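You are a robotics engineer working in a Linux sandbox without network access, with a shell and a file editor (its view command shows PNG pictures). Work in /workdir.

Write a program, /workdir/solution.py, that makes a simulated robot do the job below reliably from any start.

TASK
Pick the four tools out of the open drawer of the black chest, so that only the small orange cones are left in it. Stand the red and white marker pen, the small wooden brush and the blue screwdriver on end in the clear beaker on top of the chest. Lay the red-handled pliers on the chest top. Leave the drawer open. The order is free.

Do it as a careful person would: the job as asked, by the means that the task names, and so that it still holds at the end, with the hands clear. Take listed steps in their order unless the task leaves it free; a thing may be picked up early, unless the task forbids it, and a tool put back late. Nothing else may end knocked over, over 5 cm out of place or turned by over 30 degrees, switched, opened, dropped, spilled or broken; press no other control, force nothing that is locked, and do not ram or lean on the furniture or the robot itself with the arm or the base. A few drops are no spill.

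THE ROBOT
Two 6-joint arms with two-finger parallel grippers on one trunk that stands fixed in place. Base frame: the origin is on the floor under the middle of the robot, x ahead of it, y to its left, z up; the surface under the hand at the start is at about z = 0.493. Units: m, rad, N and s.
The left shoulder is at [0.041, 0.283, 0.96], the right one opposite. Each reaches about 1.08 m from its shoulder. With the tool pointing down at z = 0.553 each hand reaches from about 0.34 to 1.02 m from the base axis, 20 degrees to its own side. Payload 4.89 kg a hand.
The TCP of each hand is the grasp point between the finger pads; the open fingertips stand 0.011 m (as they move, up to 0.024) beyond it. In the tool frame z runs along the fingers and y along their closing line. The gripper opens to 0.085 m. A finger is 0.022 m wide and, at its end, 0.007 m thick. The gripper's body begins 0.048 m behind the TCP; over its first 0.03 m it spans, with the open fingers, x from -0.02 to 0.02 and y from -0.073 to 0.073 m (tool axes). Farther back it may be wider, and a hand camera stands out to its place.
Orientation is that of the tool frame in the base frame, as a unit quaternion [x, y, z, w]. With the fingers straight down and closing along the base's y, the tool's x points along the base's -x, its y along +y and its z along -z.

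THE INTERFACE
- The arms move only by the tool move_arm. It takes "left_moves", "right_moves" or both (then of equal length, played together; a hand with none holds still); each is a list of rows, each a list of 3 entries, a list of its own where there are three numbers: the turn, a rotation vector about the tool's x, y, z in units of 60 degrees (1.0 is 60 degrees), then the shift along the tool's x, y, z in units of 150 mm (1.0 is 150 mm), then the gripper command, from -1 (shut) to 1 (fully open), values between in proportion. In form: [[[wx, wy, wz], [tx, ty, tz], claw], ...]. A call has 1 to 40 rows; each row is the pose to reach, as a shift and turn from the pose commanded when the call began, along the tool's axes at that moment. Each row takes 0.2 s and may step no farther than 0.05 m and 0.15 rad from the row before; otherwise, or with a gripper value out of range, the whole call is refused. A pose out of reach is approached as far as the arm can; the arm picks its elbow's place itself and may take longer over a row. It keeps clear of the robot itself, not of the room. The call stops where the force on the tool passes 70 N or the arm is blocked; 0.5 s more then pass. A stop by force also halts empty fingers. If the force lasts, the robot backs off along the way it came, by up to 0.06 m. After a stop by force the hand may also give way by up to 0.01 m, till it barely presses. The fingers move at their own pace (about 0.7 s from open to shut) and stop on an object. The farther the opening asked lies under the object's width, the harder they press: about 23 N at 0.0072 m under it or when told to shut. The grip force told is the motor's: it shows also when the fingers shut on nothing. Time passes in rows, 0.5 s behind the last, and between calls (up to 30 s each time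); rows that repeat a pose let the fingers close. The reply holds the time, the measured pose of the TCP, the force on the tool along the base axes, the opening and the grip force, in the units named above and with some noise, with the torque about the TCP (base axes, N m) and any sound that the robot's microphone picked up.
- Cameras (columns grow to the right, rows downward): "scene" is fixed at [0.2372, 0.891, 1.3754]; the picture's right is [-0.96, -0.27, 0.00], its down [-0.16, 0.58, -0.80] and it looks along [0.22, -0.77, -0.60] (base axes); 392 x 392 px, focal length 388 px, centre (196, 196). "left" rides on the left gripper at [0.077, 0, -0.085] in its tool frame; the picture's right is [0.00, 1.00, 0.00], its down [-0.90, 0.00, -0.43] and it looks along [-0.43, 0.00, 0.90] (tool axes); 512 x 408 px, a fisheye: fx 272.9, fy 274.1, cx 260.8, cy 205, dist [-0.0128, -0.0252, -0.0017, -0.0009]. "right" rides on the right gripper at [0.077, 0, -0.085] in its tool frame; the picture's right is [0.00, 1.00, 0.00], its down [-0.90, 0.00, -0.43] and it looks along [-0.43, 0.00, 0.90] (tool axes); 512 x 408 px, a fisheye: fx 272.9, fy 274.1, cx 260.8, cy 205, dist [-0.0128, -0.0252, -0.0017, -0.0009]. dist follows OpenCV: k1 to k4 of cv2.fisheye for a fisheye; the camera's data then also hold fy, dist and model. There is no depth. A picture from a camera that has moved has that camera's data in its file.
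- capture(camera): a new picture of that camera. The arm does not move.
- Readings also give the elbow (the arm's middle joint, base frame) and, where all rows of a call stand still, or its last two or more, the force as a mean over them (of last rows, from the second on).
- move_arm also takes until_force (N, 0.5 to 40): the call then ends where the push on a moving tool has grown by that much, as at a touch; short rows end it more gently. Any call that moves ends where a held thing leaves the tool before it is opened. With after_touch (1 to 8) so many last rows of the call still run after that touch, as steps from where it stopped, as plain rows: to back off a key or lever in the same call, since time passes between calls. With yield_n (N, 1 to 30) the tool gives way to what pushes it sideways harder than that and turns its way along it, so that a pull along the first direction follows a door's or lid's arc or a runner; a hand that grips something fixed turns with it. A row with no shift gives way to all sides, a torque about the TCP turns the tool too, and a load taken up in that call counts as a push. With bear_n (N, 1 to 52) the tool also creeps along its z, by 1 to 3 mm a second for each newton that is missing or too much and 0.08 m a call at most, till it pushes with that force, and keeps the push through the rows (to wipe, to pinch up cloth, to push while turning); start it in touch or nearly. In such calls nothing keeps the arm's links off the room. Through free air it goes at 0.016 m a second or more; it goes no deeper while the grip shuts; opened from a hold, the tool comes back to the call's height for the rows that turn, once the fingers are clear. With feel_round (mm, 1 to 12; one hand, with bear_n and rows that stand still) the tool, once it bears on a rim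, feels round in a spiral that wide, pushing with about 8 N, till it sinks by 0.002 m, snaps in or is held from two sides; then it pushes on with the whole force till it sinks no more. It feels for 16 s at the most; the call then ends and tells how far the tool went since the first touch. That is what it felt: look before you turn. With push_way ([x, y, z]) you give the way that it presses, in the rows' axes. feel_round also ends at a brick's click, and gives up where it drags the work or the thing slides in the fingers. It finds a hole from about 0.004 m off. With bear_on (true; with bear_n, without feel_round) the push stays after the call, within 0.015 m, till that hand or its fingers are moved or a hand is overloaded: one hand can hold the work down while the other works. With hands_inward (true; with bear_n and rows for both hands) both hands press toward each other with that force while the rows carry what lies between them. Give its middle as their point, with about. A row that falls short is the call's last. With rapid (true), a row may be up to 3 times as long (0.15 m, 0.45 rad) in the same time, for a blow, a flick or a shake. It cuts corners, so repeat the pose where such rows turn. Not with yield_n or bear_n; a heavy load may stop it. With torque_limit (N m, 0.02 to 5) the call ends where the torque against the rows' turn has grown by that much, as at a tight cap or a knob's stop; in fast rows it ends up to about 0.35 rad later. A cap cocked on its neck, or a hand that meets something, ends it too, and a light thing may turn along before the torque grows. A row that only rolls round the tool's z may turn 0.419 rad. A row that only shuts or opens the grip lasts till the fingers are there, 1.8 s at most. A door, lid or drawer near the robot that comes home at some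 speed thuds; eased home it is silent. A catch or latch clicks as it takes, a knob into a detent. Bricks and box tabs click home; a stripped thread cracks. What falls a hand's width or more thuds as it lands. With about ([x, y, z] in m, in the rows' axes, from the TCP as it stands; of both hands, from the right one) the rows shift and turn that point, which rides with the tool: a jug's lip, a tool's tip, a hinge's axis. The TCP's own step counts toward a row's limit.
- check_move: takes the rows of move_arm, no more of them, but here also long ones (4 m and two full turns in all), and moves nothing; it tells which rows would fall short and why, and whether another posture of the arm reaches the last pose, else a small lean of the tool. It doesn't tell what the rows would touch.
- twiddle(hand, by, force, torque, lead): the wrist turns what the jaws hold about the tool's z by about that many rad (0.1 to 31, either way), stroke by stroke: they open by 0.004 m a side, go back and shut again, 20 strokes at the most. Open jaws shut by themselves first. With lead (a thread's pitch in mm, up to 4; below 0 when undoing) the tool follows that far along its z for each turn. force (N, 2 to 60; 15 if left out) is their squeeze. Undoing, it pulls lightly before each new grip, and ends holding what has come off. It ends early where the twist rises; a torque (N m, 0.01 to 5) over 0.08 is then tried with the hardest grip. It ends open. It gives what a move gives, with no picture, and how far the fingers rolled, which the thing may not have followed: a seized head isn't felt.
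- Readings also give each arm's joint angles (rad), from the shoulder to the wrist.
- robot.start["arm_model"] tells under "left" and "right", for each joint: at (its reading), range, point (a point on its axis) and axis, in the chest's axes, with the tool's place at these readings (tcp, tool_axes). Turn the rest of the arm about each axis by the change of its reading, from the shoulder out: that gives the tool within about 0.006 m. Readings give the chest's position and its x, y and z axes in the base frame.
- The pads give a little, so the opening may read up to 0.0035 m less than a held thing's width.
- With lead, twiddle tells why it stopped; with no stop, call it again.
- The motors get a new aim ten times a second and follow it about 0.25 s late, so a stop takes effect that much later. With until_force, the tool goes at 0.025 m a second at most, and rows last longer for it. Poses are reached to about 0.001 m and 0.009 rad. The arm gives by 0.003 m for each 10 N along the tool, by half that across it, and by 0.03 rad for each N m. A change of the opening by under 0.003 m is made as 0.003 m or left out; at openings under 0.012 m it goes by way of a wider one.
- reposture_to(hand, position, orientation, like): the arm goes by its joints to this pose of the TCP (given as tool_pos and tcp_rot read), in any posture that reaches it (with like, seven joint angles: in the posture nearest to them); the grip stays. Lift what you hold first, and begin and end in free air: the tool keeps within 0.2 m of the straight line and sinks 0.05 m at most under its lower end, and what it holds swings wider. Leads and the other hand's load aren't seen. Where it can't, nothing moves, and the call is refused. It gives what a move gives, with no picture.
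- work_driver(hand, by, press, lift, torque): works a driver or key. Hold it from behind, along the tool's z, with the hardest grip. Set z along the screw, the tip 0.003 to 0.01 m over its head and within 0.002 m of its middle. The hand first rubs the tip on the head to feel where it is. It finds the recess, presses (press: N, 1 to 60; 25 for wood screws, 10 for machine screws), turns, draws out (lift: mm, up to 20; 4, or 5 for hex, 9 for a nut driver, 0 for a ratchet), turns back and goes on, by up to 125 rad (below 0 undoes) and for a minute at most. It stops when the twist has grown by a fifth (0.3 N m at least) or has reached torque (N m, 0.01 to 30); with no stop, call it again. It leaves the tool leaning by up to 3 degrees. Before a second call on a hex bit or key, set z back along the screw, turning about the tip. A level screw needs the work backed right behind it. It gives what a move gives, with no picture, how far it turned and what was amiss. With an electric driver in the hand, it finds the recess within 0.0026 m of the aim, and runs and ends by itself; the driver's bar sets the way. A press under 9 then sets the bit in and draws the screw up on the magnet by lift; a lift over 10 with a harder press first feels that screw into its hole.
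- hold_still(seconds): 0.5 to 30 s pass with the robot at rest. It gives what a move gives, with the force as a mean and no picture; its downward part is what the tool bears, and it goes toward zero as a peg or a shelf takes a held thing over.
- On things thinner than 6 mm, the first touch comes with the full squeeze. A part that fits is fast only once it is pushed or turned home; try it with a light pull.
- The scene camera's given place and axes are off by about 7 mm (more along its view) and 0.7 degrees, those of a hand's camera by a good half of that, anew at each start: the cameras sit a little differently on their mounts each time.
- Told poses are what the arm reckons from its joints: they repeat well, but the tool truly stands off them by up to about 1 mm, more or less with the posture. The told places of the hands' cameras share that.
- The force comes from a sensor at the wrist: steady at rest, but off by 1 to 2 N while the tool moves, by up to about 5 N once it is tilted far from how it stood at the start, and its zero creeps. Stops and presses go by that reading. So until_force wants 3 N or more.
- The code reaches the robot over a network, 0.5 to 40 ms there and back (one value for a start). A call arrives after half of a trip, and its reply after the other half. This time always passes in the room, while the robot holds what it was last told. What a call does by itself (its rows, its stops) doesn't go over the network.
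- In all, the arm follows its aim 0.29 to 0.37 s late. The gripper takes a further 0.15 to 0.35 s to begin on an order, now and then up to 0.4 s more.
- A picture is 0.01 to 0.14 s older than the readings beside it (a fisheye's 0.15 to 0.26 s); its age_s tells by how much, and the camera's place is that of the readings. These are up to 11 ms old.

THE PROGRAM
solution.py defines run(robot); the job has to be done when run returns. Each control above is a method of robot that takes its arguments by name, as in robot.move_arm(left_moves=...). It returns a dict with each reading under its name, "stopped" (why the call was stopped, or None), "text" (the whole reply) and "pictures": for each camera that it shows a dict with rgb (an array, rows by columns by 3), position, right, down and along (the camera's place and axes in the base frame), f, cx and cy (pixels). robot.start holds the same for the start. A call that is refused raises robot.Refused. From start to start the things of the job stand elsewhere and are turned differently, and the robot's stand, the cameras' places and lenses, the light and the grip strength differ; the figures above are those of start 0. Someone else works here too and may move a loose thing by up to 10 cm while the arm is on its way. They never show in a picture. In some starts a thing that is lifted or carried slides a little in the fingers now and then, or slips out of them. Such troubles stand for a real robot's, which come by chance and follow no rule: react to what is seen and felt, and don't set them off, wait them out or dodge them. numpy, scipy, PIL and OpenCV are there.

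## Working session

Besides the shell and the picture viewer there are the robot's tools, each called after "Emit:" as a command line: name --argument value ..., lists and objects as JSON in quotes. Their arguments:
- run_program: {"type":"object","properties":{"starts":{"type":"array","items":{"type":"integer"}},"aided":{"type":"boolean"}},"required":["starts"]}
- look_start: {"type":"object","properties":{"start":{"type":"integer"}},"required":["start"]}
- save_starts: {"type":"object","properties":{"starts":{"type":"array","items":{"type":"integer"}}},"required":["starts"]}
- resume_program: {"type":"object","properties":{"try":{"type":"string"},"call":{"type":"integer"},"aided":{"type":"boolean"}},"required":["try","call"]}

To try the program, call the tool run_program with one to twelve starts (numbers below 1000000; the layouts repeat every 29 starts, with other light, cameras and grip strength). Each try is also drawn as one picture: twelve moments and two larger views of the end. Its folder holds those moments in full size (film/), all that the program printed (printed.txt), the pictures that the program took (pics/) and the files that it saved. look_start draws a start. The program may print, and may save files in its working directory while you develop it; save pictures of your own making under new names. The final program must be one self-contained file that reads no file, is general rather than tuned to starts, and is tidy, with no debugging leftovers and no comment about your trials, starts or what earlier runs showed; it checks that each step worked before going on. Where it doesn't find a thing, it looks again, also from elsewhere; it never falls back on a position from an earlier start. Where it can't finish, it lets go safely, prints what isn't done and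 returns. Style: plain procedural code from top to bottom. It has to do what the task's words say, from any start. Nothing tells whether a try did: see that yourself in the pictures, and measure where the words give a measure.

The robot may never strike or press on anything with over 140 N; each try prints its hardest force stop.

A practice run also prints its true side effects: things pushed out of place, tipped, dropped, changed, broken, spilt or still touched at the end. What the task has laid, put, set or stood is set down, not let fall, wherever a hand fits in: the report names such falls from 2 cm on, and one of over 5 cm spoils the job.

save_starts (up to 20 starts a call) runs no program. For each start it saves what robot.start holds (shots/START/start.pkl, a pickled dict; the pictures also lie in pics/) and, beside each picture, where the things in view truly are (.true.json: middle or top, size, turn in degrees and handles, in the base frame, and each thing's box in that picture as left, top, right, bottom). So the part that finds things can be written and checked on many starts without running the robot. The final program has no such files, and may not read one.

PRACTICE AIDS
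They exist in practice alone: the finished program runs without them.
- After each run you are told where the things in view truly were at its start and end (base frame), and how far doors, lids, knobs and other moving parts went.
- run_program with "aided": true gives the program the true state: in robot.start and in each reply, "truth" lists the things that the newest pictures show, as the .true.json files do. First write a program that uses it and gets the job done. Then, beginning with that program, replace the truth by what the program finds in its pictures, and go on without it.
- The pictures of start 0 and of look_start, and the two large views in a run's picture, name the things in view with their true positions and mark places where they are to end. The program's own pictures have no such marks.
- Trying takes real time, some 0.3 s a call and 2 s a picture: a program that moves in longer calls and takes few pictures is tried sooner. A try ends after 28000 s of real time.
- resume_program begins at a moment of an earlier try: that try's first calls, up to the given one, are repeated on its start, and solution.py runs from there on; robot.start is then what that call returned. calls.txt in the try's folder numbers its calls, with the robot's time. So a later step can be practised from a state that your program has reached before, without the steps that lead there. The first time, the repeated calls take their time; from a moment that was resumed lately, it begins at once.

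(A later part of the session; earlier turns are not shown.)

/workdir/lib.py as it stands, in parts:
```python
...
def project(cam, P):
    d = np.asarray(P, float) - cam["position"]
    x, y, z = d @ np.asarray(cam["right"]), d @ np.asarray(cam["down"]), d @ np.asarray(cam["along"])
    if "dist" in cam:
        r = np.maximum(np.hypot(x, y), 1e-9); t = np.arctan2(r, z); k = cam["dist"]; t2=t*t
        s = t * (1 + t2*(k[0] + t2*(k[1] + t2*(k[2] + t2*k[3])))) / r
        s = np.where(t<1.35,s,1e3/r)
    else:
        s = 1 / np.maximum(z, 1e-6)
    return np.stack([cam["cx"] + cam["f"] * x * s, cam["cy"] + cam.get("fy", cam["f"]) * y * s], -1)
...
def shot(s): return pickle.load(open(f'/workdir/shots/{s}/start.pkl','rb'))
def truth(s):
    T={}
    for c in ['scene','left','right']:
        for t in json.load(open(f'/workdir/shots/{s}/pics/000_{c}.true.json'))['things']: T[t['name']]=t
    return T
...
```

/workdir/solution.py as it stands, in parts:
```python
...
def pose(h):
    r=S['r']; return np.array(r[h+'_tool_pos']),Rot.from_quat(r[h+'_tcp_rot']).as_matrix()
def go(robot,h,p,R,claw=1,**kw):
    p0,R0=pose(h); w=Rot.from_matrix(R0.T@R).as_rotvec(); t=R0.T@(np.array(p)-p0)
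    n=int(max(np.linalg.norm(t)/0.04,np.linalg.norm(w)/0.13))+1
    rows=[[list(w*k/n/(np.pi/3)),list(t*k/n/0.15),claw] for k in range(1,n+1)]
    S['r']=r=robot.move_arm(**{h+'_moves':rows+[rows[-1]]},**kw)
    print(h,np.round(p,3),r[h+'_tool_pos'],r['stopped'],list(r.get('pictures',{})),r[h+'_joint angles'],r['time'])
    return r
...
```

View /workdir/v/a.png

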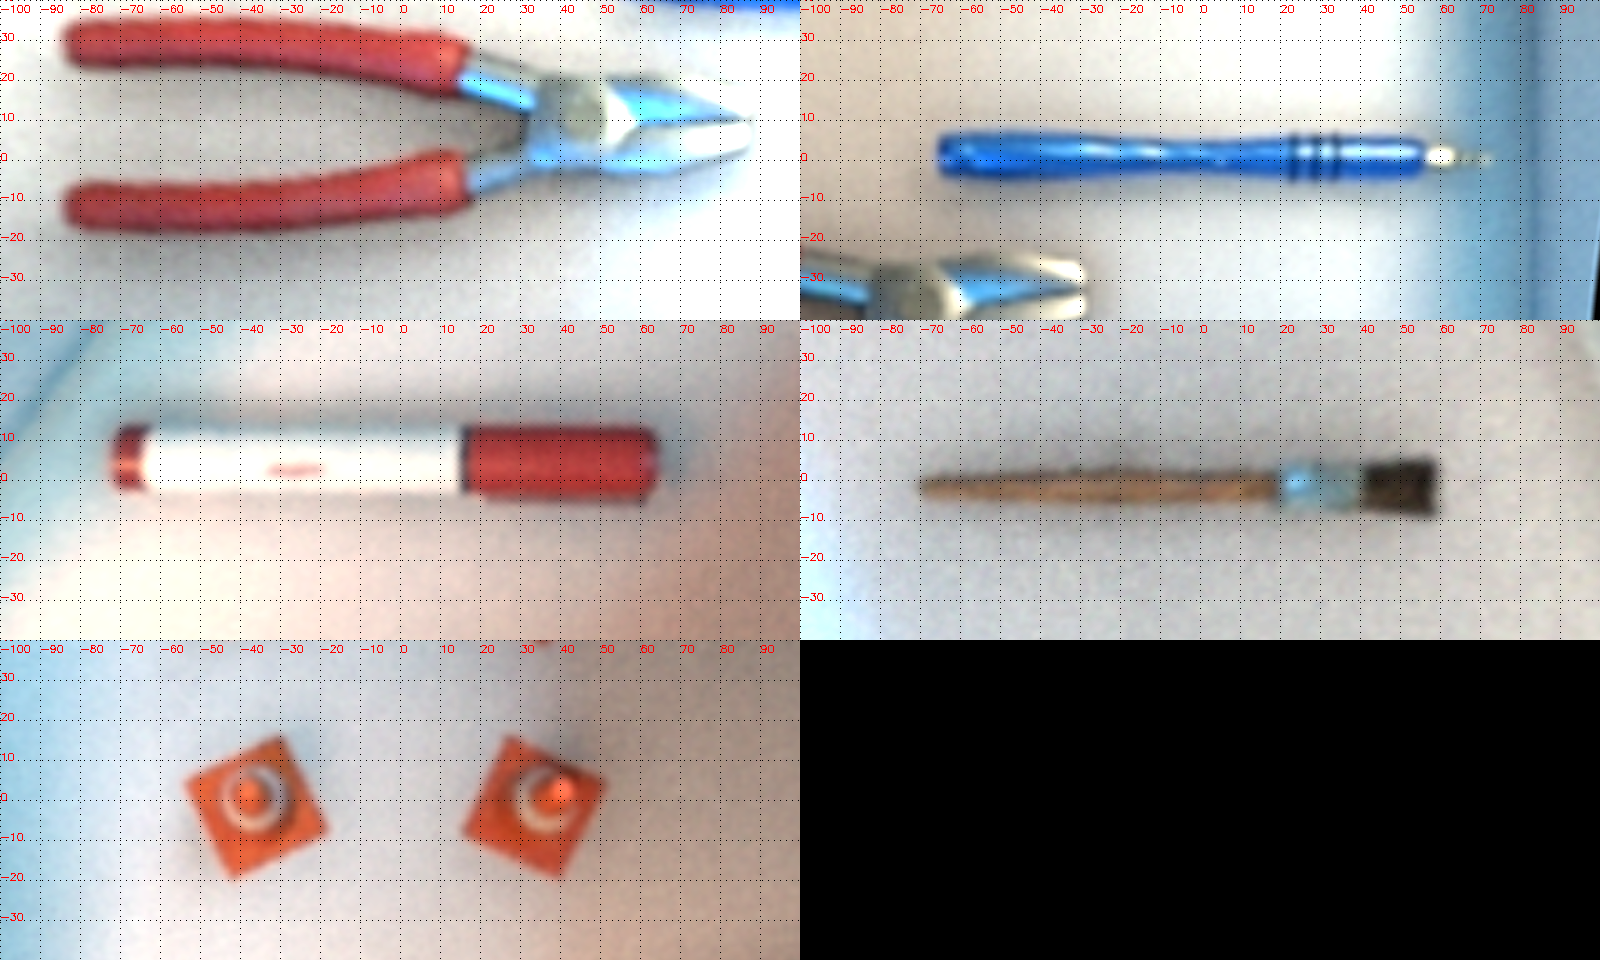

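```bash
cd /workdir; mkdir -p parts; cat > parts/1_head.py <<'E'
"""Clear four tools out of an open drawer: three stand in a beaker, the pliers lie on the chest top.

The program finds the chest, calibrates the hand cameras on the cones, and then works on one tool at a
time: look, plan against a model of the hand and the furniture, act, and check by grip and by sight.
"""
import itertools
from types import SimpleNamespace as Record

import cv2
import numpy as np
from scipy.ndimage import map_coordinates
from scipy.optimize import least_squares, minimize
from scipy.spatial.transform import Rotation

UP = np.array([0.0, 0.0, 1.0])
HANDS = ("right", "left")

# The furniture, in m. Its frame has the origin under the middle of the chest top and x into the chest.
FLOOR, TOP = 0.493, 0.820
WALL_TOP, PANEL_TOP, OPENING_TOP = 0.602, 0.634, 0.638
CHEST_FRONT, DRAWER_SIDE, DRAWER_DEPTH, DRAWER_WALL = -0.215, 0.593, 0.352, 0.016
ROOM_BOXES = [
    ((-0.217, -0.650, 0.636), (0.220, 0.650, 0.800)),    # upper drawer
    ((-0.228, -0.650, 0.795), (0.220, 0.650, 0.805)),    # edge of the chest top
    ((-0.259, -0.095, 0.700), (-0.210, 0.095, 0.735)),   # upper drawer's handle
    ((-0.245, -1.200, 0.000), (0.260, -0.662, 1.115)),   # cabinet
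    ((0.030, -0.268, 0.940), (0.130, 0.720, 1.560)),     # monitor
    ((-0.035, -0.025, 0.800), (0.200, 0.460, 0.832)),    # monitor's foot
    ((0.230, -2.000, 0.000), (0.400, 2.000, 2.500)),     # wall behind
    ((-2.000, 0.700, 0.000), (0.400, 0.900, 2.500)),     # wall to the left
]
BEAKER_RADIUS, BEAKER_BORE, BEAKER_RIM, BEAKER_BOTTOM = 0.0345, 0.032, 0.914, 0.824

# The things seen from above, as strips (u0, v0, width0, u1, v1, width1, colour), in mm, with u along the
# thing. Colours are relative to the white drawer floor.
RED, STEEL, WHITE = (0.85, 0.30, 0.30), (0.75, 0.85, 0.88), (1.20, 1.20, 1.15)
BLUE, WOOD, BLACK, ORANGE = (0.22, 0.48, 0.92), (0.76, 0.58, 0.45), (0.25, 0.23, 0.20), (1.05, 0.42, 0.28)
PLIERS_HALF = [(-85, 20.5, 11.5, -45, 20, 12, RED), (-45, 20, 12, -10, 17.5, 12, RED),
               (-10, 17.5, 12, 16, 14, 13, RED), (16, 13, 9, 33, 7, 9, STEEL)]
SHAPES = {
    "cone": [(-14, 0, 28, 14, 0, 28, ORANGE), (-6, 0, 12, 6, 0, 12, (1.0, 0.58, 0.46))],
    "pliers": PLIERS_HALF + [(a, -b, c, d, -e, f, g) for a, b, c, d, e, f, g in PLIERS_HALF]
    + [(33, 0, 24, 66, 0, 24, STEEL), (66, 0, 24, 86, 0, 9, STEEL)],
    "marker": [(-68, 0, 16, -60, 0, 16, RED), (-60, 0, 16, 20, 0, 16, WHITE), (20, 0, 18.5, 68, 0, 18.5, RED)],
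    "screwdriver": [(-68, 0, 11, -40, 0, 11, BLUE), (-40, 0, 11, -10, 0, 8.5, BLUE), (-10, 0, 8.5, 20, 0, 11, BLUE),
                    (20, 0, 11, 53, 0, 11, BLUE), (53, 0, 6, 68, 0, 2, STEEL)],
    "brush": [(-65, 0, 3.5, -20, 0, 8, WOOD), (-20, 0, 8, 24, 0, 7, WOOD), (24, 0, 10, 45, 0, 12, (0.6, 0.7, 0.75)),
              (45, 0, 12, 65, 0, 14, BLACK)],
}
THICKNESS = {"cone": 0.005, "pliers": 0.017, "marker": 0.018, "screwdriver": 0.012, "brush": 0.008}
CONE_HEIGHT = 0.039
TOOLS = ("pliers", "screwdriver", "brush", "marker")

# The arms and hands.
UPPER_ARM, FOREARM, WRIST_OFFSET, WRIST_LINK, HAND_LENGTH = 0.425, 0.392, 0.134, 0.100, 0.242
FULL_OPENING, FINGER_HALF_WIDTH, FINGER_THICKNESS = 0.085, 0.011, 0.007
CAMERA_PLACE = np.array([0.077, 0.0, -0.085])

world = Record()


class Trouble(Exception):
    """A step did not work out; the caller looks again and tries anew."""


# ---------------------------------------------------------------- geometry

def unit(v):
    return v / np.maximum(np.linalg.norm(v, axis=-1, keepdims=True), 1e-12)


def heading(yaw):
    return np.array([np.cos(yaw), np.sin(yaw), 0.0])


def turn(axis, angle):
    return Rotation.from_rotvec(np.asarray(axis, float) * angle).as_matrix()


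def orient(yaw, pitch=0.0, roll=0.0):
    """Hand with its camera side toward yaw, the fingers swung from straight down toward that side by pitch."""
    down = np.diag([1.0, -1.0, -1.0])
    return turn(UP, yaw) @ turn([1, 0, 0], roll) @ turn([0, 1, 0], -pitch) @ down


def from_chest(points, chest=None):
    x, y, yaw, _ = world.chest if chest is None else chest
    return np.asarray(points, float) @ turn(UP, yaw).T + [x, y, 0.0]


def to_chest(points):
    x, y, yaw, _ = world.chest
    return (np.asarray(points, float) - [x, y, 0.0]) @ turn(UP, yaw)


def drawer_span():
    """The inner faces of the drawer's front and back wall, along the chest's x."""
    front = world.chest[3] + DRAWER_WALL
    return front, front + DRAWER_DEPTH


def project(picture, points):
    """Pixels of base-frame points; those outside the lens's field land far off the picture."""
    local = (np.asarray(points, float) - picture.position) @ picture.axes
    radius = np.maximum(np.hypot(local[..., 0], local[..., 1]), 1e-9)
    angle = np.arctan2(radius, local[..., 2])
    k1, k2, k3, k4 = picture.dist
    square = angle * angle
    bent = angle * (1 + square * (k1 + square * (k2 + square * (k3 + square * k4))))
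    scale = np.where(angle < 1.02, bent, 100.0) / radius
    return local[..., :2] * scale[..., None] * picture.focal + picture.centre


E
cat > parts/2_arm.py <<'E'
# ---------------------------------------------------------------- the arm's shape and its clearance

def finger_reach(opening):
    """How far the fingertips stand beyond the TCP; they swing on links."""
    return np.sqrt(0.0575 ** 2 - (opening / 2 - 0.0057) ** 2) - 0.033


def hand_spheres(opening):
    """The hand as spheres (x, y, z, radius) in the tool frame, and how many of the first are finger pads."""
    half, tip = opening / 2, finger_reach(opening)
    pads, rest = [], []
    for side in (-1, 1):
        pads += [(x, side * (half + 0.0035), tip - 0.0035, 0.0036) for x in (-0.008, -0.003, 0.003, 0.008)]
        pads += [(x, side * (half + 0.006), tip - back, 0.0064)
                 for x in (-0.005, 0.005) for back in (0.010, 0.020, 0.031)]
        joint = np.array([half + 0.022, tip - 0.046])
        crank = np.array([0.059, -0.062 - 0.27 * opening])
        for y, z in np.linspace(joint, crank, 5):
            rest += [(x, side * y, z, 0.009) for x in (-0.006, 0.006)]
        for y, z in np.linspace([half + 0.008, tip - 0.044], [0.013, -0.070], 3):
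            rest += [(x, side * y, z, 0.008) for x in (-0.012, 0.012)]
    rest += [(0.0, y, -0.068, 0.021) for y in (-0.02, 0.0, 0.02)]
    rest += [(0.027 * np.cos(a), 0.027 * np.sin(a), -0.100, 0.012) for a in np.arange(8) * np.pi / 4]
    rest += [(0.0, 0.0, -back, 0.040) for back in np.arange(0.125, 0.20, 0.018)]
    rest += [(0.0, 0.0, -back, 0.044) for back in (0.215, 0.24, 0.262)]
    rest += [(-0.044, y, -back, 0.014) for y in (-0.008, 0.008) for back in (0.086, 0.110)]
    rest += [(0.050, 0.0, -0.110, 0.013), (0.080, 0.0, -0.095, 0.024)]
    return np.array(pads + rest), len(pads)


def wrist_frame(hand, places, pointing):
    """For TCP places and finger directions: the wrist's middle, the arm plane's normal, the wrist link's way."""
    wrist = places - HAND_LENGTH * pointing
    out = wrist - world.base[hand]
    offset = WRIST_OFFSET if hand == "right" else -WRIST_OFFSET
    swing = np.arctan2(out[:, 1], out[:, 0]) - np.arcsin(offset / np.maximum(np.hypot(out[:, 0], out[:, 1]), 0.14))
    normal = np.stack([-np.sin(swing), np.cos(swing), 0 * swing], 1)
    return wrist, normal, unit(np.cross(pointing, normal)), offset


def twist_of(hand, places, frames):
    """The angle of the last joint."""
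    _, _, link, _ = wrist_frame(hand, places, frames[:, :, 2])
    return np.arctan2((link * frames[:, :, 1]).sum(1), -(link * frames[:, :, 0]).sum(1))


def frames_of(hand, places, pointing, twist):
    _, _, link, _ = wrist_frame(hand, places, pointing)
    x = -link * np.cos(twist)[:, None] - np.cross(pointing, link) * np.sin(twist)[:, None]
    return np.stack([x, np.cross(pointing, x), pointing], 2)


def posture(hand, places, frames):
    """Whether the arm reaches each pose with its elbow up, and its links as sphere middles and radii."""
    pointing, base = frames[:, :, 2], world.base[hand]
    wrist, normal, link, offset = wrist_frame(hand, places, pointing)
    ahead = np.cross(normal, UP)
    knee = wrist - WRIST_LINK * link
    forearm_end = knee - offset * normal
    out, rise = ((forearm_end - base) * ahead).sum(1), forearm_end[:, 2] - base[2]
    cosine = (out ** 2 + rise ** 2 - UPPER_ARM ** 2 - FOREARM ** 2) / (2 * UPPER_ARM * FOREARM)
    bend = np.arccos(np.clip(cosine, -1, 1))
    lift = np.arctan2(out, rise) - np.arctan2(FOREARM * np.sin(bend), UPPER_ARM + FOREARM * np.cos(bend))
    nod = lift + bend + np.arctan2(link[:, 2], (link * ahead).sum(1))
    elbow = base + UPPER_ARM * (np.sin(lift)[:, None] * ahead + np.cos(lift)[:, None] * UP)
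    reached = ((bend > 0.25) & (bend < 2.7) & (lift < 1.85) & (nod > -1.0) & (nod < 4.2) & (out > 0.15)
               & (np.abs((normal * pointing).sum(1)) < 0.92) & (np.abs(twist_of(hand, places, frames)) < 2.95))
    links = [(wrist, knee, 3, 0.045), (knee, forearm_end, 4, 0.050), (forearm_end, elbow, 9, 0.046),
             (elbow, elbow + offset * normal, 3, 0.065)]
    middles = np.concatenate([np.linspace(a, b, n, axis=1) for a, b, n, _ in links], 1)
    return reached, middles, np.concatenate([np.full(n, r) for _, _, n, r in links])


def outline(name):
    """A thing as a chain of discs (u, v, radius) in m."""
    discs = []
    for u0, v0, w0, u1, v1, w1, _ in SHAPES[name]:
        inset = min((w0 + w1) / 8, (u1 - u0) / 2)
        discs += list(np.linspace((u0 + inset, v0, w0 / 2), (u1 - inset, v1, w1 / 2), 2 + int((u1 - u0) / 12)))
    return np.array(discs) / 1000


def lay_out(thing, points):
    """Base-frame places of points (u, v) of a lying thing, at its middle height."""
    points = np.asarray(points, float)
    return thing.place + points[..., :1] * heading(thing.yaw) + points[..., 1:2] * heading(thing.yaw + np.pi / 2)


def posts(without=()):
    """The loose things as upright cylinders (x, y, radius, top)."""
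    rows = [(9.0, 9.0, 0.0, 0.0)]
    for cone in world.cones:
        rows += [(*cone.place[:2], 0.021, FLOOR + 0.005), (*cone.place[:2], 0.012, FLOOR + CONE_HEIGHT)]
    for name, thing in world.lying.items():
        if name not in without:
            discs = outline(name)
            top = thing.place[2] + THICKNESS[name] / 2
            rows += [(x, y, r, top) for (x, y, _), r in zip(lay_out(thing, discs), discs[:, 2])]
    if world.beaker is not None and "beaker" not in without:
        rows.append((*world.beaker[:2], 0.052, TOP + 0.145) if world.stood else (*world.beaker[:2], 0.04, BEAKER_RIM))
    return np.array(rows)


def furniture():
    """Boxes (low corner, high corner) in the chest's frame. The first two are the surfaces that things lie on."""
    front, back = drawer_span()
    side, wall = DRAWER_SIDE, DRAWER_WALL
    return np.array([
        ((front, -side, 0.0), (back, side, FLOOR)),
        ((-0.226, -0.65, 0.80), (0.22, 0.65, TOP)),
        ((front - wall - 0.019, -0.65, 0.0), (front - wall, 0.65, PANEL_TOP)),
        ((front - wall, -side, 0.0), (front, side, WALL_TOP)),
        ((back, -side, 0.0), (0.22, side, OPENING_TOP)),
        ((front - wall, -side - wall, 0.0), (back, -side, WALL_TOP)),
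        ((front - wall, side, 0.0), (back, side + wall, WALL_TOP)),
    ] + ROOM_BOXES)


def box_gaps(points, boxes):
    beyond = np.maximum(boxes[:, 0] - points[..., None, :], points[..., None, :] - boxes[:, 1])
    return np.linalg.norm(np.maximum(beyond, 0), axis=-1) + np.minimum(beyond.max(-1), 0)


def post_gaps(points, columns):
    aside = np.hypot(points[..., 0, None] - columns[:, 0], points[..., 1, None] - columns[:, 1]) - columns[:, 2]
    above = points[..., 2, None] - columns[:, 3]
    return np.hypot(np.maximum(aside, 0), np.maximum(above, 0)) + np.minimum(np.maximum(aside, above), 0)


def clearance(hand, places, frames, opening, without=(), load=None, touching=False):
    """The least gap between the arm (with its load's spheres) and all else, for each pose; -1 if out of reach.

    With touching, the finger pads and the load may meet the surface under them."""
    places, frames = np.reshape(places, (-1, 3)), np.reshape(frames, (-1, 3, 3))
    spheres, low = hand_spheres(opening)
    if load is not None:
        spheres, low = np.vstack([load, spheres]), low + len(load)
    boxes, columns = furniture().astype(np.float32), posts(without).astype(np.float32)
    other = HANDS[hand == "right"]
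    other_place, other_frame = pose_of(other)
    _, other_links, _ = posture(other, other_place[None], other_frame[None])
    other_arm = np.vstack([other_links[0], other_place - np.outer([0.0, 0.08, 0.16], other_frame[:, 2])])
    reached, links, link_radii = posture(hand, places, frames)
    result = np.full(len(places), -1.0)
    radii = np.concatenate([spheres[:, 3], link_radii])
    for chunk in np.array_split(np.flatnonzero(reached), 1 + reached.sum() // 200):
        parts = places[chunk, None] + spheres[:, :3] @ frames[chunk].transpose(0, 2, 1)
        points = np.concatenate([parts, links[chunk]], 1)
        gaps = box_gaps(to_chest(points).astype(np.float32), boxes)
        if touching:
            gaps[:, :low, :2] = 1.0
        gaps = np.minimum(gaps.min(2), post_gaps(points.astype(np.float32), columns).min(2))
        outer = np.concatenate([parts[:, -1:], places[chunk, None], links[chunk]], 1)
        to_other = np.linalg.norm(outer[:, :, None] - other_arm, axis=-1).min((1, 2)) - 0.16
        to_self = np.linalg.norm(outer[:, :2, None] - links[chunk, None, 6:16], axis=-1).min((1, 2)) - 0.09
        result[chunk] = np.minimum((gaps - radii).min(1), np.minimum(to_other, to_self))
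    return result


# ---------------------------------------------------------------- moving

def pose_of(hand):
    return np.array(world.reading[hand + "_tool_pos"]), Rotation.from_quat(world.reading[hand + "_tcp_rot"]).as_matrix()


def opening_of(hand):
    return world.reading[hand + "_gripper_width"]


def follow(hand, places, frames, **options):
    """Send the poses as rows. Returns why the robot stopped early, or None."""
    claw = float(np.clip(2 * world.asked[hand] / FULL_OPENING - 1, -1, 1))
    first = 0
    while first < len(places):
        here, frame = pose_of(hand)
        rows = []
        for place, goal in zip(places[first:first + 40], frames[first:first + 40]):
            swing = Rotation.from_matrix(frame.T @ goal).as_rotvec()
            if rows and np.linalg.norm(swing) > 2.8:
                break
            rows.append([(swing / (np.pi / 3)).tolist(), ((place - here) @ frame / 0.15).tolist(), claw])
        first += len(rows)
        world.reading = world.robot.move_arm(**{hand + "_moves": rows}, **options)
        if world.reading["stopped"]:
            return world.reading["stopped"]
        if np.linalg.norm(pose_of(hand)[0] - places[first - 1]) > 0.008:
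            return "fell short"
    return None


def stretch(hand, start, end, step, turn_step):
    """Poses along a straight line, with the last joint turning evenly; start and end are (place, pointing, twist)."""
    angle = np.arccos(np.clip(start[1] @ end[1], -1, 1)) + abs(end[2] - start[2])
    count = int(np.ceil(max(np.linalg.norm(end[0] - start[0]) / step, angle / turn_step, 1e-6)))
    share = np.arange(1, count + 1) / count
    places = start[0] + np.outer(share, end[0] - start[0])
    pointing = unit(start[1] + np.outer(share, end[1] - start[1]))
    return places, frames_of(hand, places, pointing, start[2] + share * (end[2] - start[2]))


def route(hand, stations, step, turn_step):
    legs = [stretch(hand, a, b, step, turn_step) for a, b in zip(stations, stations[1:])]
    return np.vstack([leg[0] for leg in legs]), np.vstack([leg[1] for leg in legs])


def station(hand, place, frame):
    return np.asarray(place, float), frame[:, 2], twist_of(hand, np.reshape(place, (1, 3)), frame[None])[0]


def slide(hand, place, frame=None, step=0.01, **options):
    """A short straight move in rows of the given length."""
    here, own = pose_of(hand)
    swing = Rotation.from_matrix(own.T @ (own if frame is None else frame)).as_rotvec()
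    count = int(np.ceil(max(np.linalg.norm(place - here) / step, np.linalg.norm(swing) / min(8 * step, 0.1), 1e-6)))
    share = np.arange(1, count + 1) / count
    frames = own @ Rotation.from_rotvec(np.outer(share, swing)).as_matrix()
    return follow(hand, here + np.outer(share, place - here), frames, **options)


def set_opening(hand, opening):
    world.asked[hand] = opening
    place, frame = pose_of(hand)
    return follow(hand, [place] * 4, [frame] * 4)


def ways_between(start, end):
    """Lists of stations from start to end: straight, or by way of higher places and the lane over the drawer."""
    def raised(stop, height, in_lane, upright):
        local = to_chest(stop[0])
        place = from_chest([drawer_span()[0] + 0.14 if in_lane else local[0], local[1], max(height, local[2])])
        return place, -UP if upright else stop[1], stop[2]

    yield [start, end]
    for height in (0.56, 0.60, 0.68, 0.76, 0.88, 1.0, 1.08, 1.2):
        for lanes in itertools.product((False, True), repeat=2):
            for upright in (False, True):
                yield [start, raised(start, height, lanes[0], upright), raised(end, height, lanes[1], upright), end]
            leave, arrive = raised(start, height, lanes[0], False), raised(end, height, lanes[1], False)
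            yield [start, leave, (leave[0], end[1], end[2]), arrive, end]
            yield [start, leave, (arrive[0], start[1], start[2]), arrive, end]
            corner = from_chest([to_chest(arrive[0])[0], to_chest(leave[0])[1], arrive[0][2]])
            yield [start, leave, (corner, end[1], end[2]), arrive, end]


def fall_risk(places):
    """How much of a way would let a slipping load land on the cones or beside the furniture."""
    local = to_chest(places)
    outside = (local[:, 0] < drawer_span()[0] + 0.03) | (np.abs(local[:, 1]) > DRAWER_SIDE)
    near = np.zeros(len(places), bool)
    for cone in world.cones:
        near |= np.linalg.norm(places[:, :2] - cone.place[:2], axis=1) < 0.06 + 0.15 * (places[:, 2] - FLOOR)
    return 0.1 * (outside | near).sum()


def plan_travel(hand, place, frame, opening, load):
    """The shortest way that keeps well clear, or None."""
    here, own = pose_of(hand)
    start, end = station(hand, here, own), station(hand, place, frame)
    ends = clearance(hand, [here, place], [own, frame], opening, load=load)
    if ends[1] < 0:
        return None
    ways = []
    for stations in ways_between(start, end):
        places, frames = route(hand, stations, 0.025, 0.15)
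        cost = 0.025 * len(places)
        if load is not None:
            cost += fall_risk(places + frames @ load[:, :3].mean(0))
        ways.append((cost, stations, places, frames))
    ways.sort(key=lambda way: way[0])
    for margin in (0.025, 0.010):
        for _, stations, places, frames in ways:
            needed = np.minimum.reduce([np.full(len(places), margin),
                                        ends[0] - 0.002 + 0.1 * np.linalg.norm(places - here, axis=1),
                                        ends[1] - 0.002 + 0.1 * np.linalg.norm(places - place, axis=1)])
            if (clearance(hand, places[::4], frames[::4], opening, load=load) >= needed[::4]).all() \
                    and (clearance(hand, places, frames, opening, load=load) >= needed).all():
                return stations
    return None


def travel(hand, place, frame):
    """Go to a pose through free air."""
    held = world.held.get(hand)
    load = held.spheres if held else None
    stations = plan_travel(hand, place, frame, max(opening_of(hand), world.asked[hand]), load)
    if stations is None:
        raise Trouble(f"no free way for the {hand} hand")
    stopped = follow(hand, *route(hand, stations, 0.02 if held else 0.03, 0.07 if held else 0.09))
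    if stopped:
        raise Trouble(f"the {hand} hand stopped on its way: {stopped}")


def park(hand):
    """Put a hand aside, high up, where the other arm does not meet it."""
    base = world.base[hand]
    place = np.array([base[0] + 0.40, base[1] * 1.15, base[2] + 0.2])
    if np.linalg.norm(pose_of(hand)[0] - place) > 0.02:
        travel(hand, place, orient(np.pi))


E
cat > parts/3_see.py <<'E'
# ---------------------------------------------------------------- seeing

def as_picture(hand, data, opening):
    picture = Record(hand=hand, rgb=data["rgb"], opening=opening, dist=data["dist"],
                     told_position=np.array(data["position"]),
                     told_axes=np.stack([data["right"], data["down"], data["along"]], 1),
                     focal=np.array([data["f"], data["fy"]]), centre=np.array([data["cx"], data["cy"]]))
    return remount(picture, world.mount[hand])


def remount(picture, mount):
    """Apply the camera's mounting error (a shift and a turn in its own axes) to its told pose."""
    picture.position = picture.told_position + picture.told_axes @ mount[:3]
    picture.axes = picture.told_axes @ turn(mount[3:], 1.0)
    return picture


def snap(hand):
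    """A picture from a hand at rest; pictures lag behind the readings."""
    world.reading = world.robot.hold_still(seconds=0.5)
    return as_picture(hand, world.robot.capture(camera=hand)["pictures"][hand], opening_of(hand))


def in_view(picture, pixels):
    """Which pixels lie in the picture and are not hidden by the hand's own fingers."""
    column, row = pixels[..., 0], pixels[..., 1]
    height, width = picture.rgb.shape[:2]
    between = (np.abs(column - picture.centre[0]) < 950 * picture.opening - 14) & (row < picture.centre[1] + 60)
    return (column > 2) & (column < width - 3) & (row > 2) & ((row < picture.centre[1] + 18) | between)


def sample(image, pixels):
    return map_coordinates(image, [pixels[..., 1], pixels[..., 0]], order=1, mode="nearest")


def chest_contrast(chest, pictures, gap):
    """How well the borders of the white drawer lie on edges in the pictures: front, back and sides."""
    along, across = np.linspace(-0.58, 0.58, 40), np.linspace(chest[3] + 0.02, CHEST_FRONT - 0.06, 12)
    total = np.zeros(3)
    for picture in pictures:
        before_panel = picture.position[0] < chest[0] + chest[3]
        edges = [(0, [(chest[3], y, PANEL_TOP if before_panel else WALL_TOP) for y in along], (gap, 0, 0)),
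                 (1, [(CHEST_FRONT, y, OPENING_TOP) for y in along], (-gap, 0, 0))]
        edges += [(2, [(x, side * (DRAWER_SIDE + DRAWER_WALL), WALL_TOP) for x in across], (0, -side * gap, 0))
                  for side in (-1, 1)]
        for kind, points, inward in edges:
            pixels = project(picture, from_chest([np.add(points, inward), np.subtract(points, inward)], chest))
            inside, outside = sample(picture.whiteness, pixels)
            seen = in_view(picture, pixels).all(0)
            total[kind] += (np.tanh(inside - outside) * seen).mean()
    return total


def find_chest(pictures, guess=None):
    """The chest's x, y and yaw, and where the drawer's front panel is along the chest's x."""
    for picture in pictures:
        picture.whiteness = np.log(cv2.GaussianBlur(picture.rgb.astype(np.float32), (0, 0), 0.8).min(2) + 12)
    if guess is None:
        pulled_out = CHEST_FRONT - 0.322
        grid = [(x, y, 0.0, pulled_out) for x in np.arange(0.7, 1.3, 0.01) for y in (0.0, 0.3)]
        guess = max(grid, key=lambda chest: chest_contrast(chest, pictures, 0.012)[:2].prod()
                    * (chest_contrast(chest, pictures, 0.012)[0] > 0))
        grid = [(guess[0], y, 0.0, pulled_out) for y in np.arange(-0.3, 0.7, 0.006)]
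        guess = max(grid, key=lambda chest: chest_contrast(chest, pictures, 0.012).sum())
    for gap in (0.010, 0.004):
        simplex = np.vstack([guess, guess + np.eye(4) * gap])
        guess = minimize(lambda chest: -chest_contrast(chest, pictures, gap).sum(), guess, method="Nelder-Mead",
                         options=dict(initial_simplex=simplex, xatol=2e-4, fatol=1e-3)).x
    return guess, chest_contrast(guess, pictures, 0.010)


E
cat > build.sh <<'E'
cd /workdir; cat parts/[0-8]*.py ${1:-parts/9_run.py} > solution.py; python3 -m py_compile solution.py
E
cat parts/[1-3]*.py > sol.py
cat > t1.py <<'E'
from lib import shot,truth
import sol,numpy as np,time
from sol import *
world.mount={h:np.zeros(6) for h in HANDS}
for s in range(29):
    d=shot(s); t=time.time()
    pics=[as_picture(h,d['pictures'][h],0.085) for h in HANDS]
    c,q=find_chest(pics)
    print(s,((c[:2]-truth(s)['black chest top']['top'][:2])*1000).round(1),np.degrees(c[2]).round(2),c[3].round(4),q.round(2),round(time.time()-t,1))
world.base={h:np.add(d['arm_model'][h]['point'][0],d['chest position']) for h in HANDS}; world.reading=d
for h in HANDS:
    p,R=pose_of(h); ok,m,r=posture(h,p[None],R[None]); print(ok,m[0,15],d[h+'_elbow'],twist_of(h,p[None],R[None]),d[h+'_joint angles'])
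    R2=R@turn([0.2,0.3,1],0.7); st=station(h,p,R2); print(np.abs(frames_of(h,p[None],st[1][None],np.array([st[2]]))[0]-R2).max())
print(orient(np.pi).round(2),orient(0,0.5).round(2))
E
python3 t1.py
```

```text
0 [ 5.7 -1.6] -0.11 -0.5365 [1.26 1.08 1.3 ] 1.6
1 [ 2.9 -0.7] 0.13 -0.5396 [1.18 0.39 0.87] 1.6
2 [7.8 2.3] 0.08 -0.5425 [1.33 0.49 0.97] 1.7
3 [ 5.9 -5.9] -0.17 -0.5413 [1.32 0.46 0.75] 1.8
4 [0.  0.1] -0.07 -0.5394 [1.25 0.47 0.21] 1.7
5 [ 2.8 -5.9] 0.11 -0.5409 [1.39 0.52 0.71] 1.6
6 [ 4.6 -0.9] 0.09 -0.5409 [1.23 0.45 1.15] 1.7
7 [-0.5 -8.1] -0.04 -0.5372 [1.48 0.99 1.18] 1.7
8 [1.2 1.3] -0.05 -0.5394 [1.21 0.47 0.91] 1.8
9 [-1.7 -0.8] 0.13 -0.5329 [1.22 0.48 0.94] 1.8
10 [1.  4.5] 0.42 -0.5404 [1.24 0.44 0.68] 1.7
11 [2.9 0.7] -0.07 -0.5368 [1.27 0.41 1.25] 1.7
12 [6.7 3. ] -0.14 -0.5397 [1.16 1.   0.81] 1.7
13 [1.1 1.1] 0.26 -0.5416 [1.12 0.42 1.09] 1.7
14 [-0.5  1.6] -0.06 -0.5367 [1.38 0.45 0.81] 1.6
15 [-2.1 -2.8] -0.19 -0.5383 [1.28 0.42 1.06] 1.8
16 [ 0.1 -0. ] 0.06 -0.5376 [1.34 0.41 1.25] 1.7
17 [4.2 0.4] 0.08 -0.5376 [1.15 1.07 1.06] 1.6
18 [6.4 1.5] -0.0 -0.5405 [1.22 1.05 1.3 ] 1.7
19 [3.8 0.4] 0.06 -0.5425 [1.17 0.41 0.91] 1.8
20 [  2.1 -11.2] -0.05 -0.5415 [1.46 0.55 0.72] 1.7
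21 [0.2 4.7] 0.15 -0.536 [1.28 0.52 0.4 ] 1.7
22 [-6.  -2.7] -0.11 -0.5365 [1.27 0.46 1.11] 1.7
23 [3.8 1.2] -0.18 -0.5401 [1.28 0.43 1.28] 1.7
24 [ 2.3 -3.3] -0.14 -0.5376 [1.11 0.39 1.58] 1.8
25 [1.1 4. ] -0.31 -0.5363 [1.26 0.43 0.54] 1.8
26 [ 0.6 -1.6] 0.1 -0.5381 [1.21 0.84 1.28] 1.7
27 [4.9 1.6] 0.0 -0.5406 [1.14 1.47 0.82] 1.8
28 [-2.2 -1. ] 0.48 -0.5353 [0.62 1.1  0.86] 1.7
[ True] [ 0.05864146 -0.42015334  1.38489707] [0.0581, -0.4129, 1.385] [0.16114212] [0.162, -0.002, 0.0, 1.454, 1.45, 1.571, 0.162]
2.220446049250313e-16
[ True] [0.12583083 0.42194069 1.37979785] [0.1259, 0.4149, 1.3801] [0.02803885] [-0.028, 0.155, 0.0, 1.436, 1.592, 1.569, -0.028]
2.220446049250313e-16
[[-1.  0.  0.]
 [ 0.  1.  0.]
 [ 0.  0. -1.]] [[ 0.88  0.    0.48]
 [ 0.   -1.    0.  ]
 [ 0.48  0.   -0.88]]
```

```bash
cd /workdir; cat > parts/4_look.py <<'E'
def viewpoint(hand, target, yaws, pitches, distances):
    """The free pose that has the target in the clear part of the hand's picture; early options are preferred."""
    frames = np.array([orient(yaw, np.radians(pitch)) for pitch in pitches for yaw in yaws for _ in distances])
    ranges = np.resize(distances, len(frames))
    places = target - frames @ CAMERA_PLACE - ranges[:, None] * (frames @ [-0.11, 0.0, 0.99])
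    gaps = clearance(hand, places, frames, FULL_OPENING)
    if gaps.max() < 0.02:
        return None
    first = np.argmax(gaps >= 0.02)
    return places[first], frames[first]


E
cat > parts/x_collect.py <<'E'
def setup(robot):
    world.robot, world.reading = robot, robot.start
    world.base = {h: np.add(robot.start["arm_model"][h]["point"][0], robot.start["chest position"]) for h in HANDS}
    world.mount = {h: np.zeros(6) for h in HANDS}
    world.asked = {h: FULL_OPENING for h in HANDS}
    world.cones, world.lying, world.held, world.stood, world.beaker = [], {}, {}, [], None
    world.chest, q = find_chest([as_picture(h, robot.start["pictures"][h], FULL_OPENING) for h in HANDS])

def see(hand, target, yaws, pitches, dists, tag):
    v = viewpoint(hand, np.array(target), yaws, pitches, dists)
    if v is None:
        print('no view', tag); return
    travel(hand, *v); p = snap(hand); print(tag, hand, v[0].round(3), world.reading['time'])

def run(robot):
    setup(robot)
    b = [t for t in robot.start['truth'] if t['name']=='lab beaker'][0]['centre']
    park('left')
    see('right', from_chest([-0.02,-0.45,0.87]), [np.pi], [-25,-35,-45], [0.4], 'top1')
    see('right', from_chest([-0.02,-0.25,0.87]), [np.pi], [-25,-35,-45], [0.4], 'top2')
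    see('right', [b[0],b[1],0.89], [np.pi,np.pi+0.3,np.pi-0.3], [0,-10,-20,-30,-40,-50], [0.22], 'beaker')
    see('right', from_chest([-0.35,-0.3,FLOOR]), [np.pi], [5], [0.42], 'survey')
    m = from_chest([-0.41,-0.26,FLOOR])
    see('right', m, [np.pi/2], [5], [0.22,0.26], 'c1')
    see('right', m, [-0.2,-0.5], [5], [0.3], 'c2')
    see('right', m, [-np.pi/2], [25,15], [0.22,0.26], 'c3')
    see('right', m, [np.pi], [0], [0.2,0.24], 'c4')
    park('right')
    see('left', from_chest([-0.35,0.1,FLOOR]), [np.pi], [5], [0.42], 'survey')
    see('left', m, [np.pi/2], [-10,-20], [0.22,0.26], 'c1')
    see('left', m, [0.2,0.5], [5], [0.3], 'c2')
    see('left', m, [-np.pi/2], [25,15], [0.22,0.26], 'c3')
    see('left', m, [np.pi], [0], [0.2,0.24], 'c4')
E
bash build.sh parts/x_collect.py
```

```text
(no output)
```

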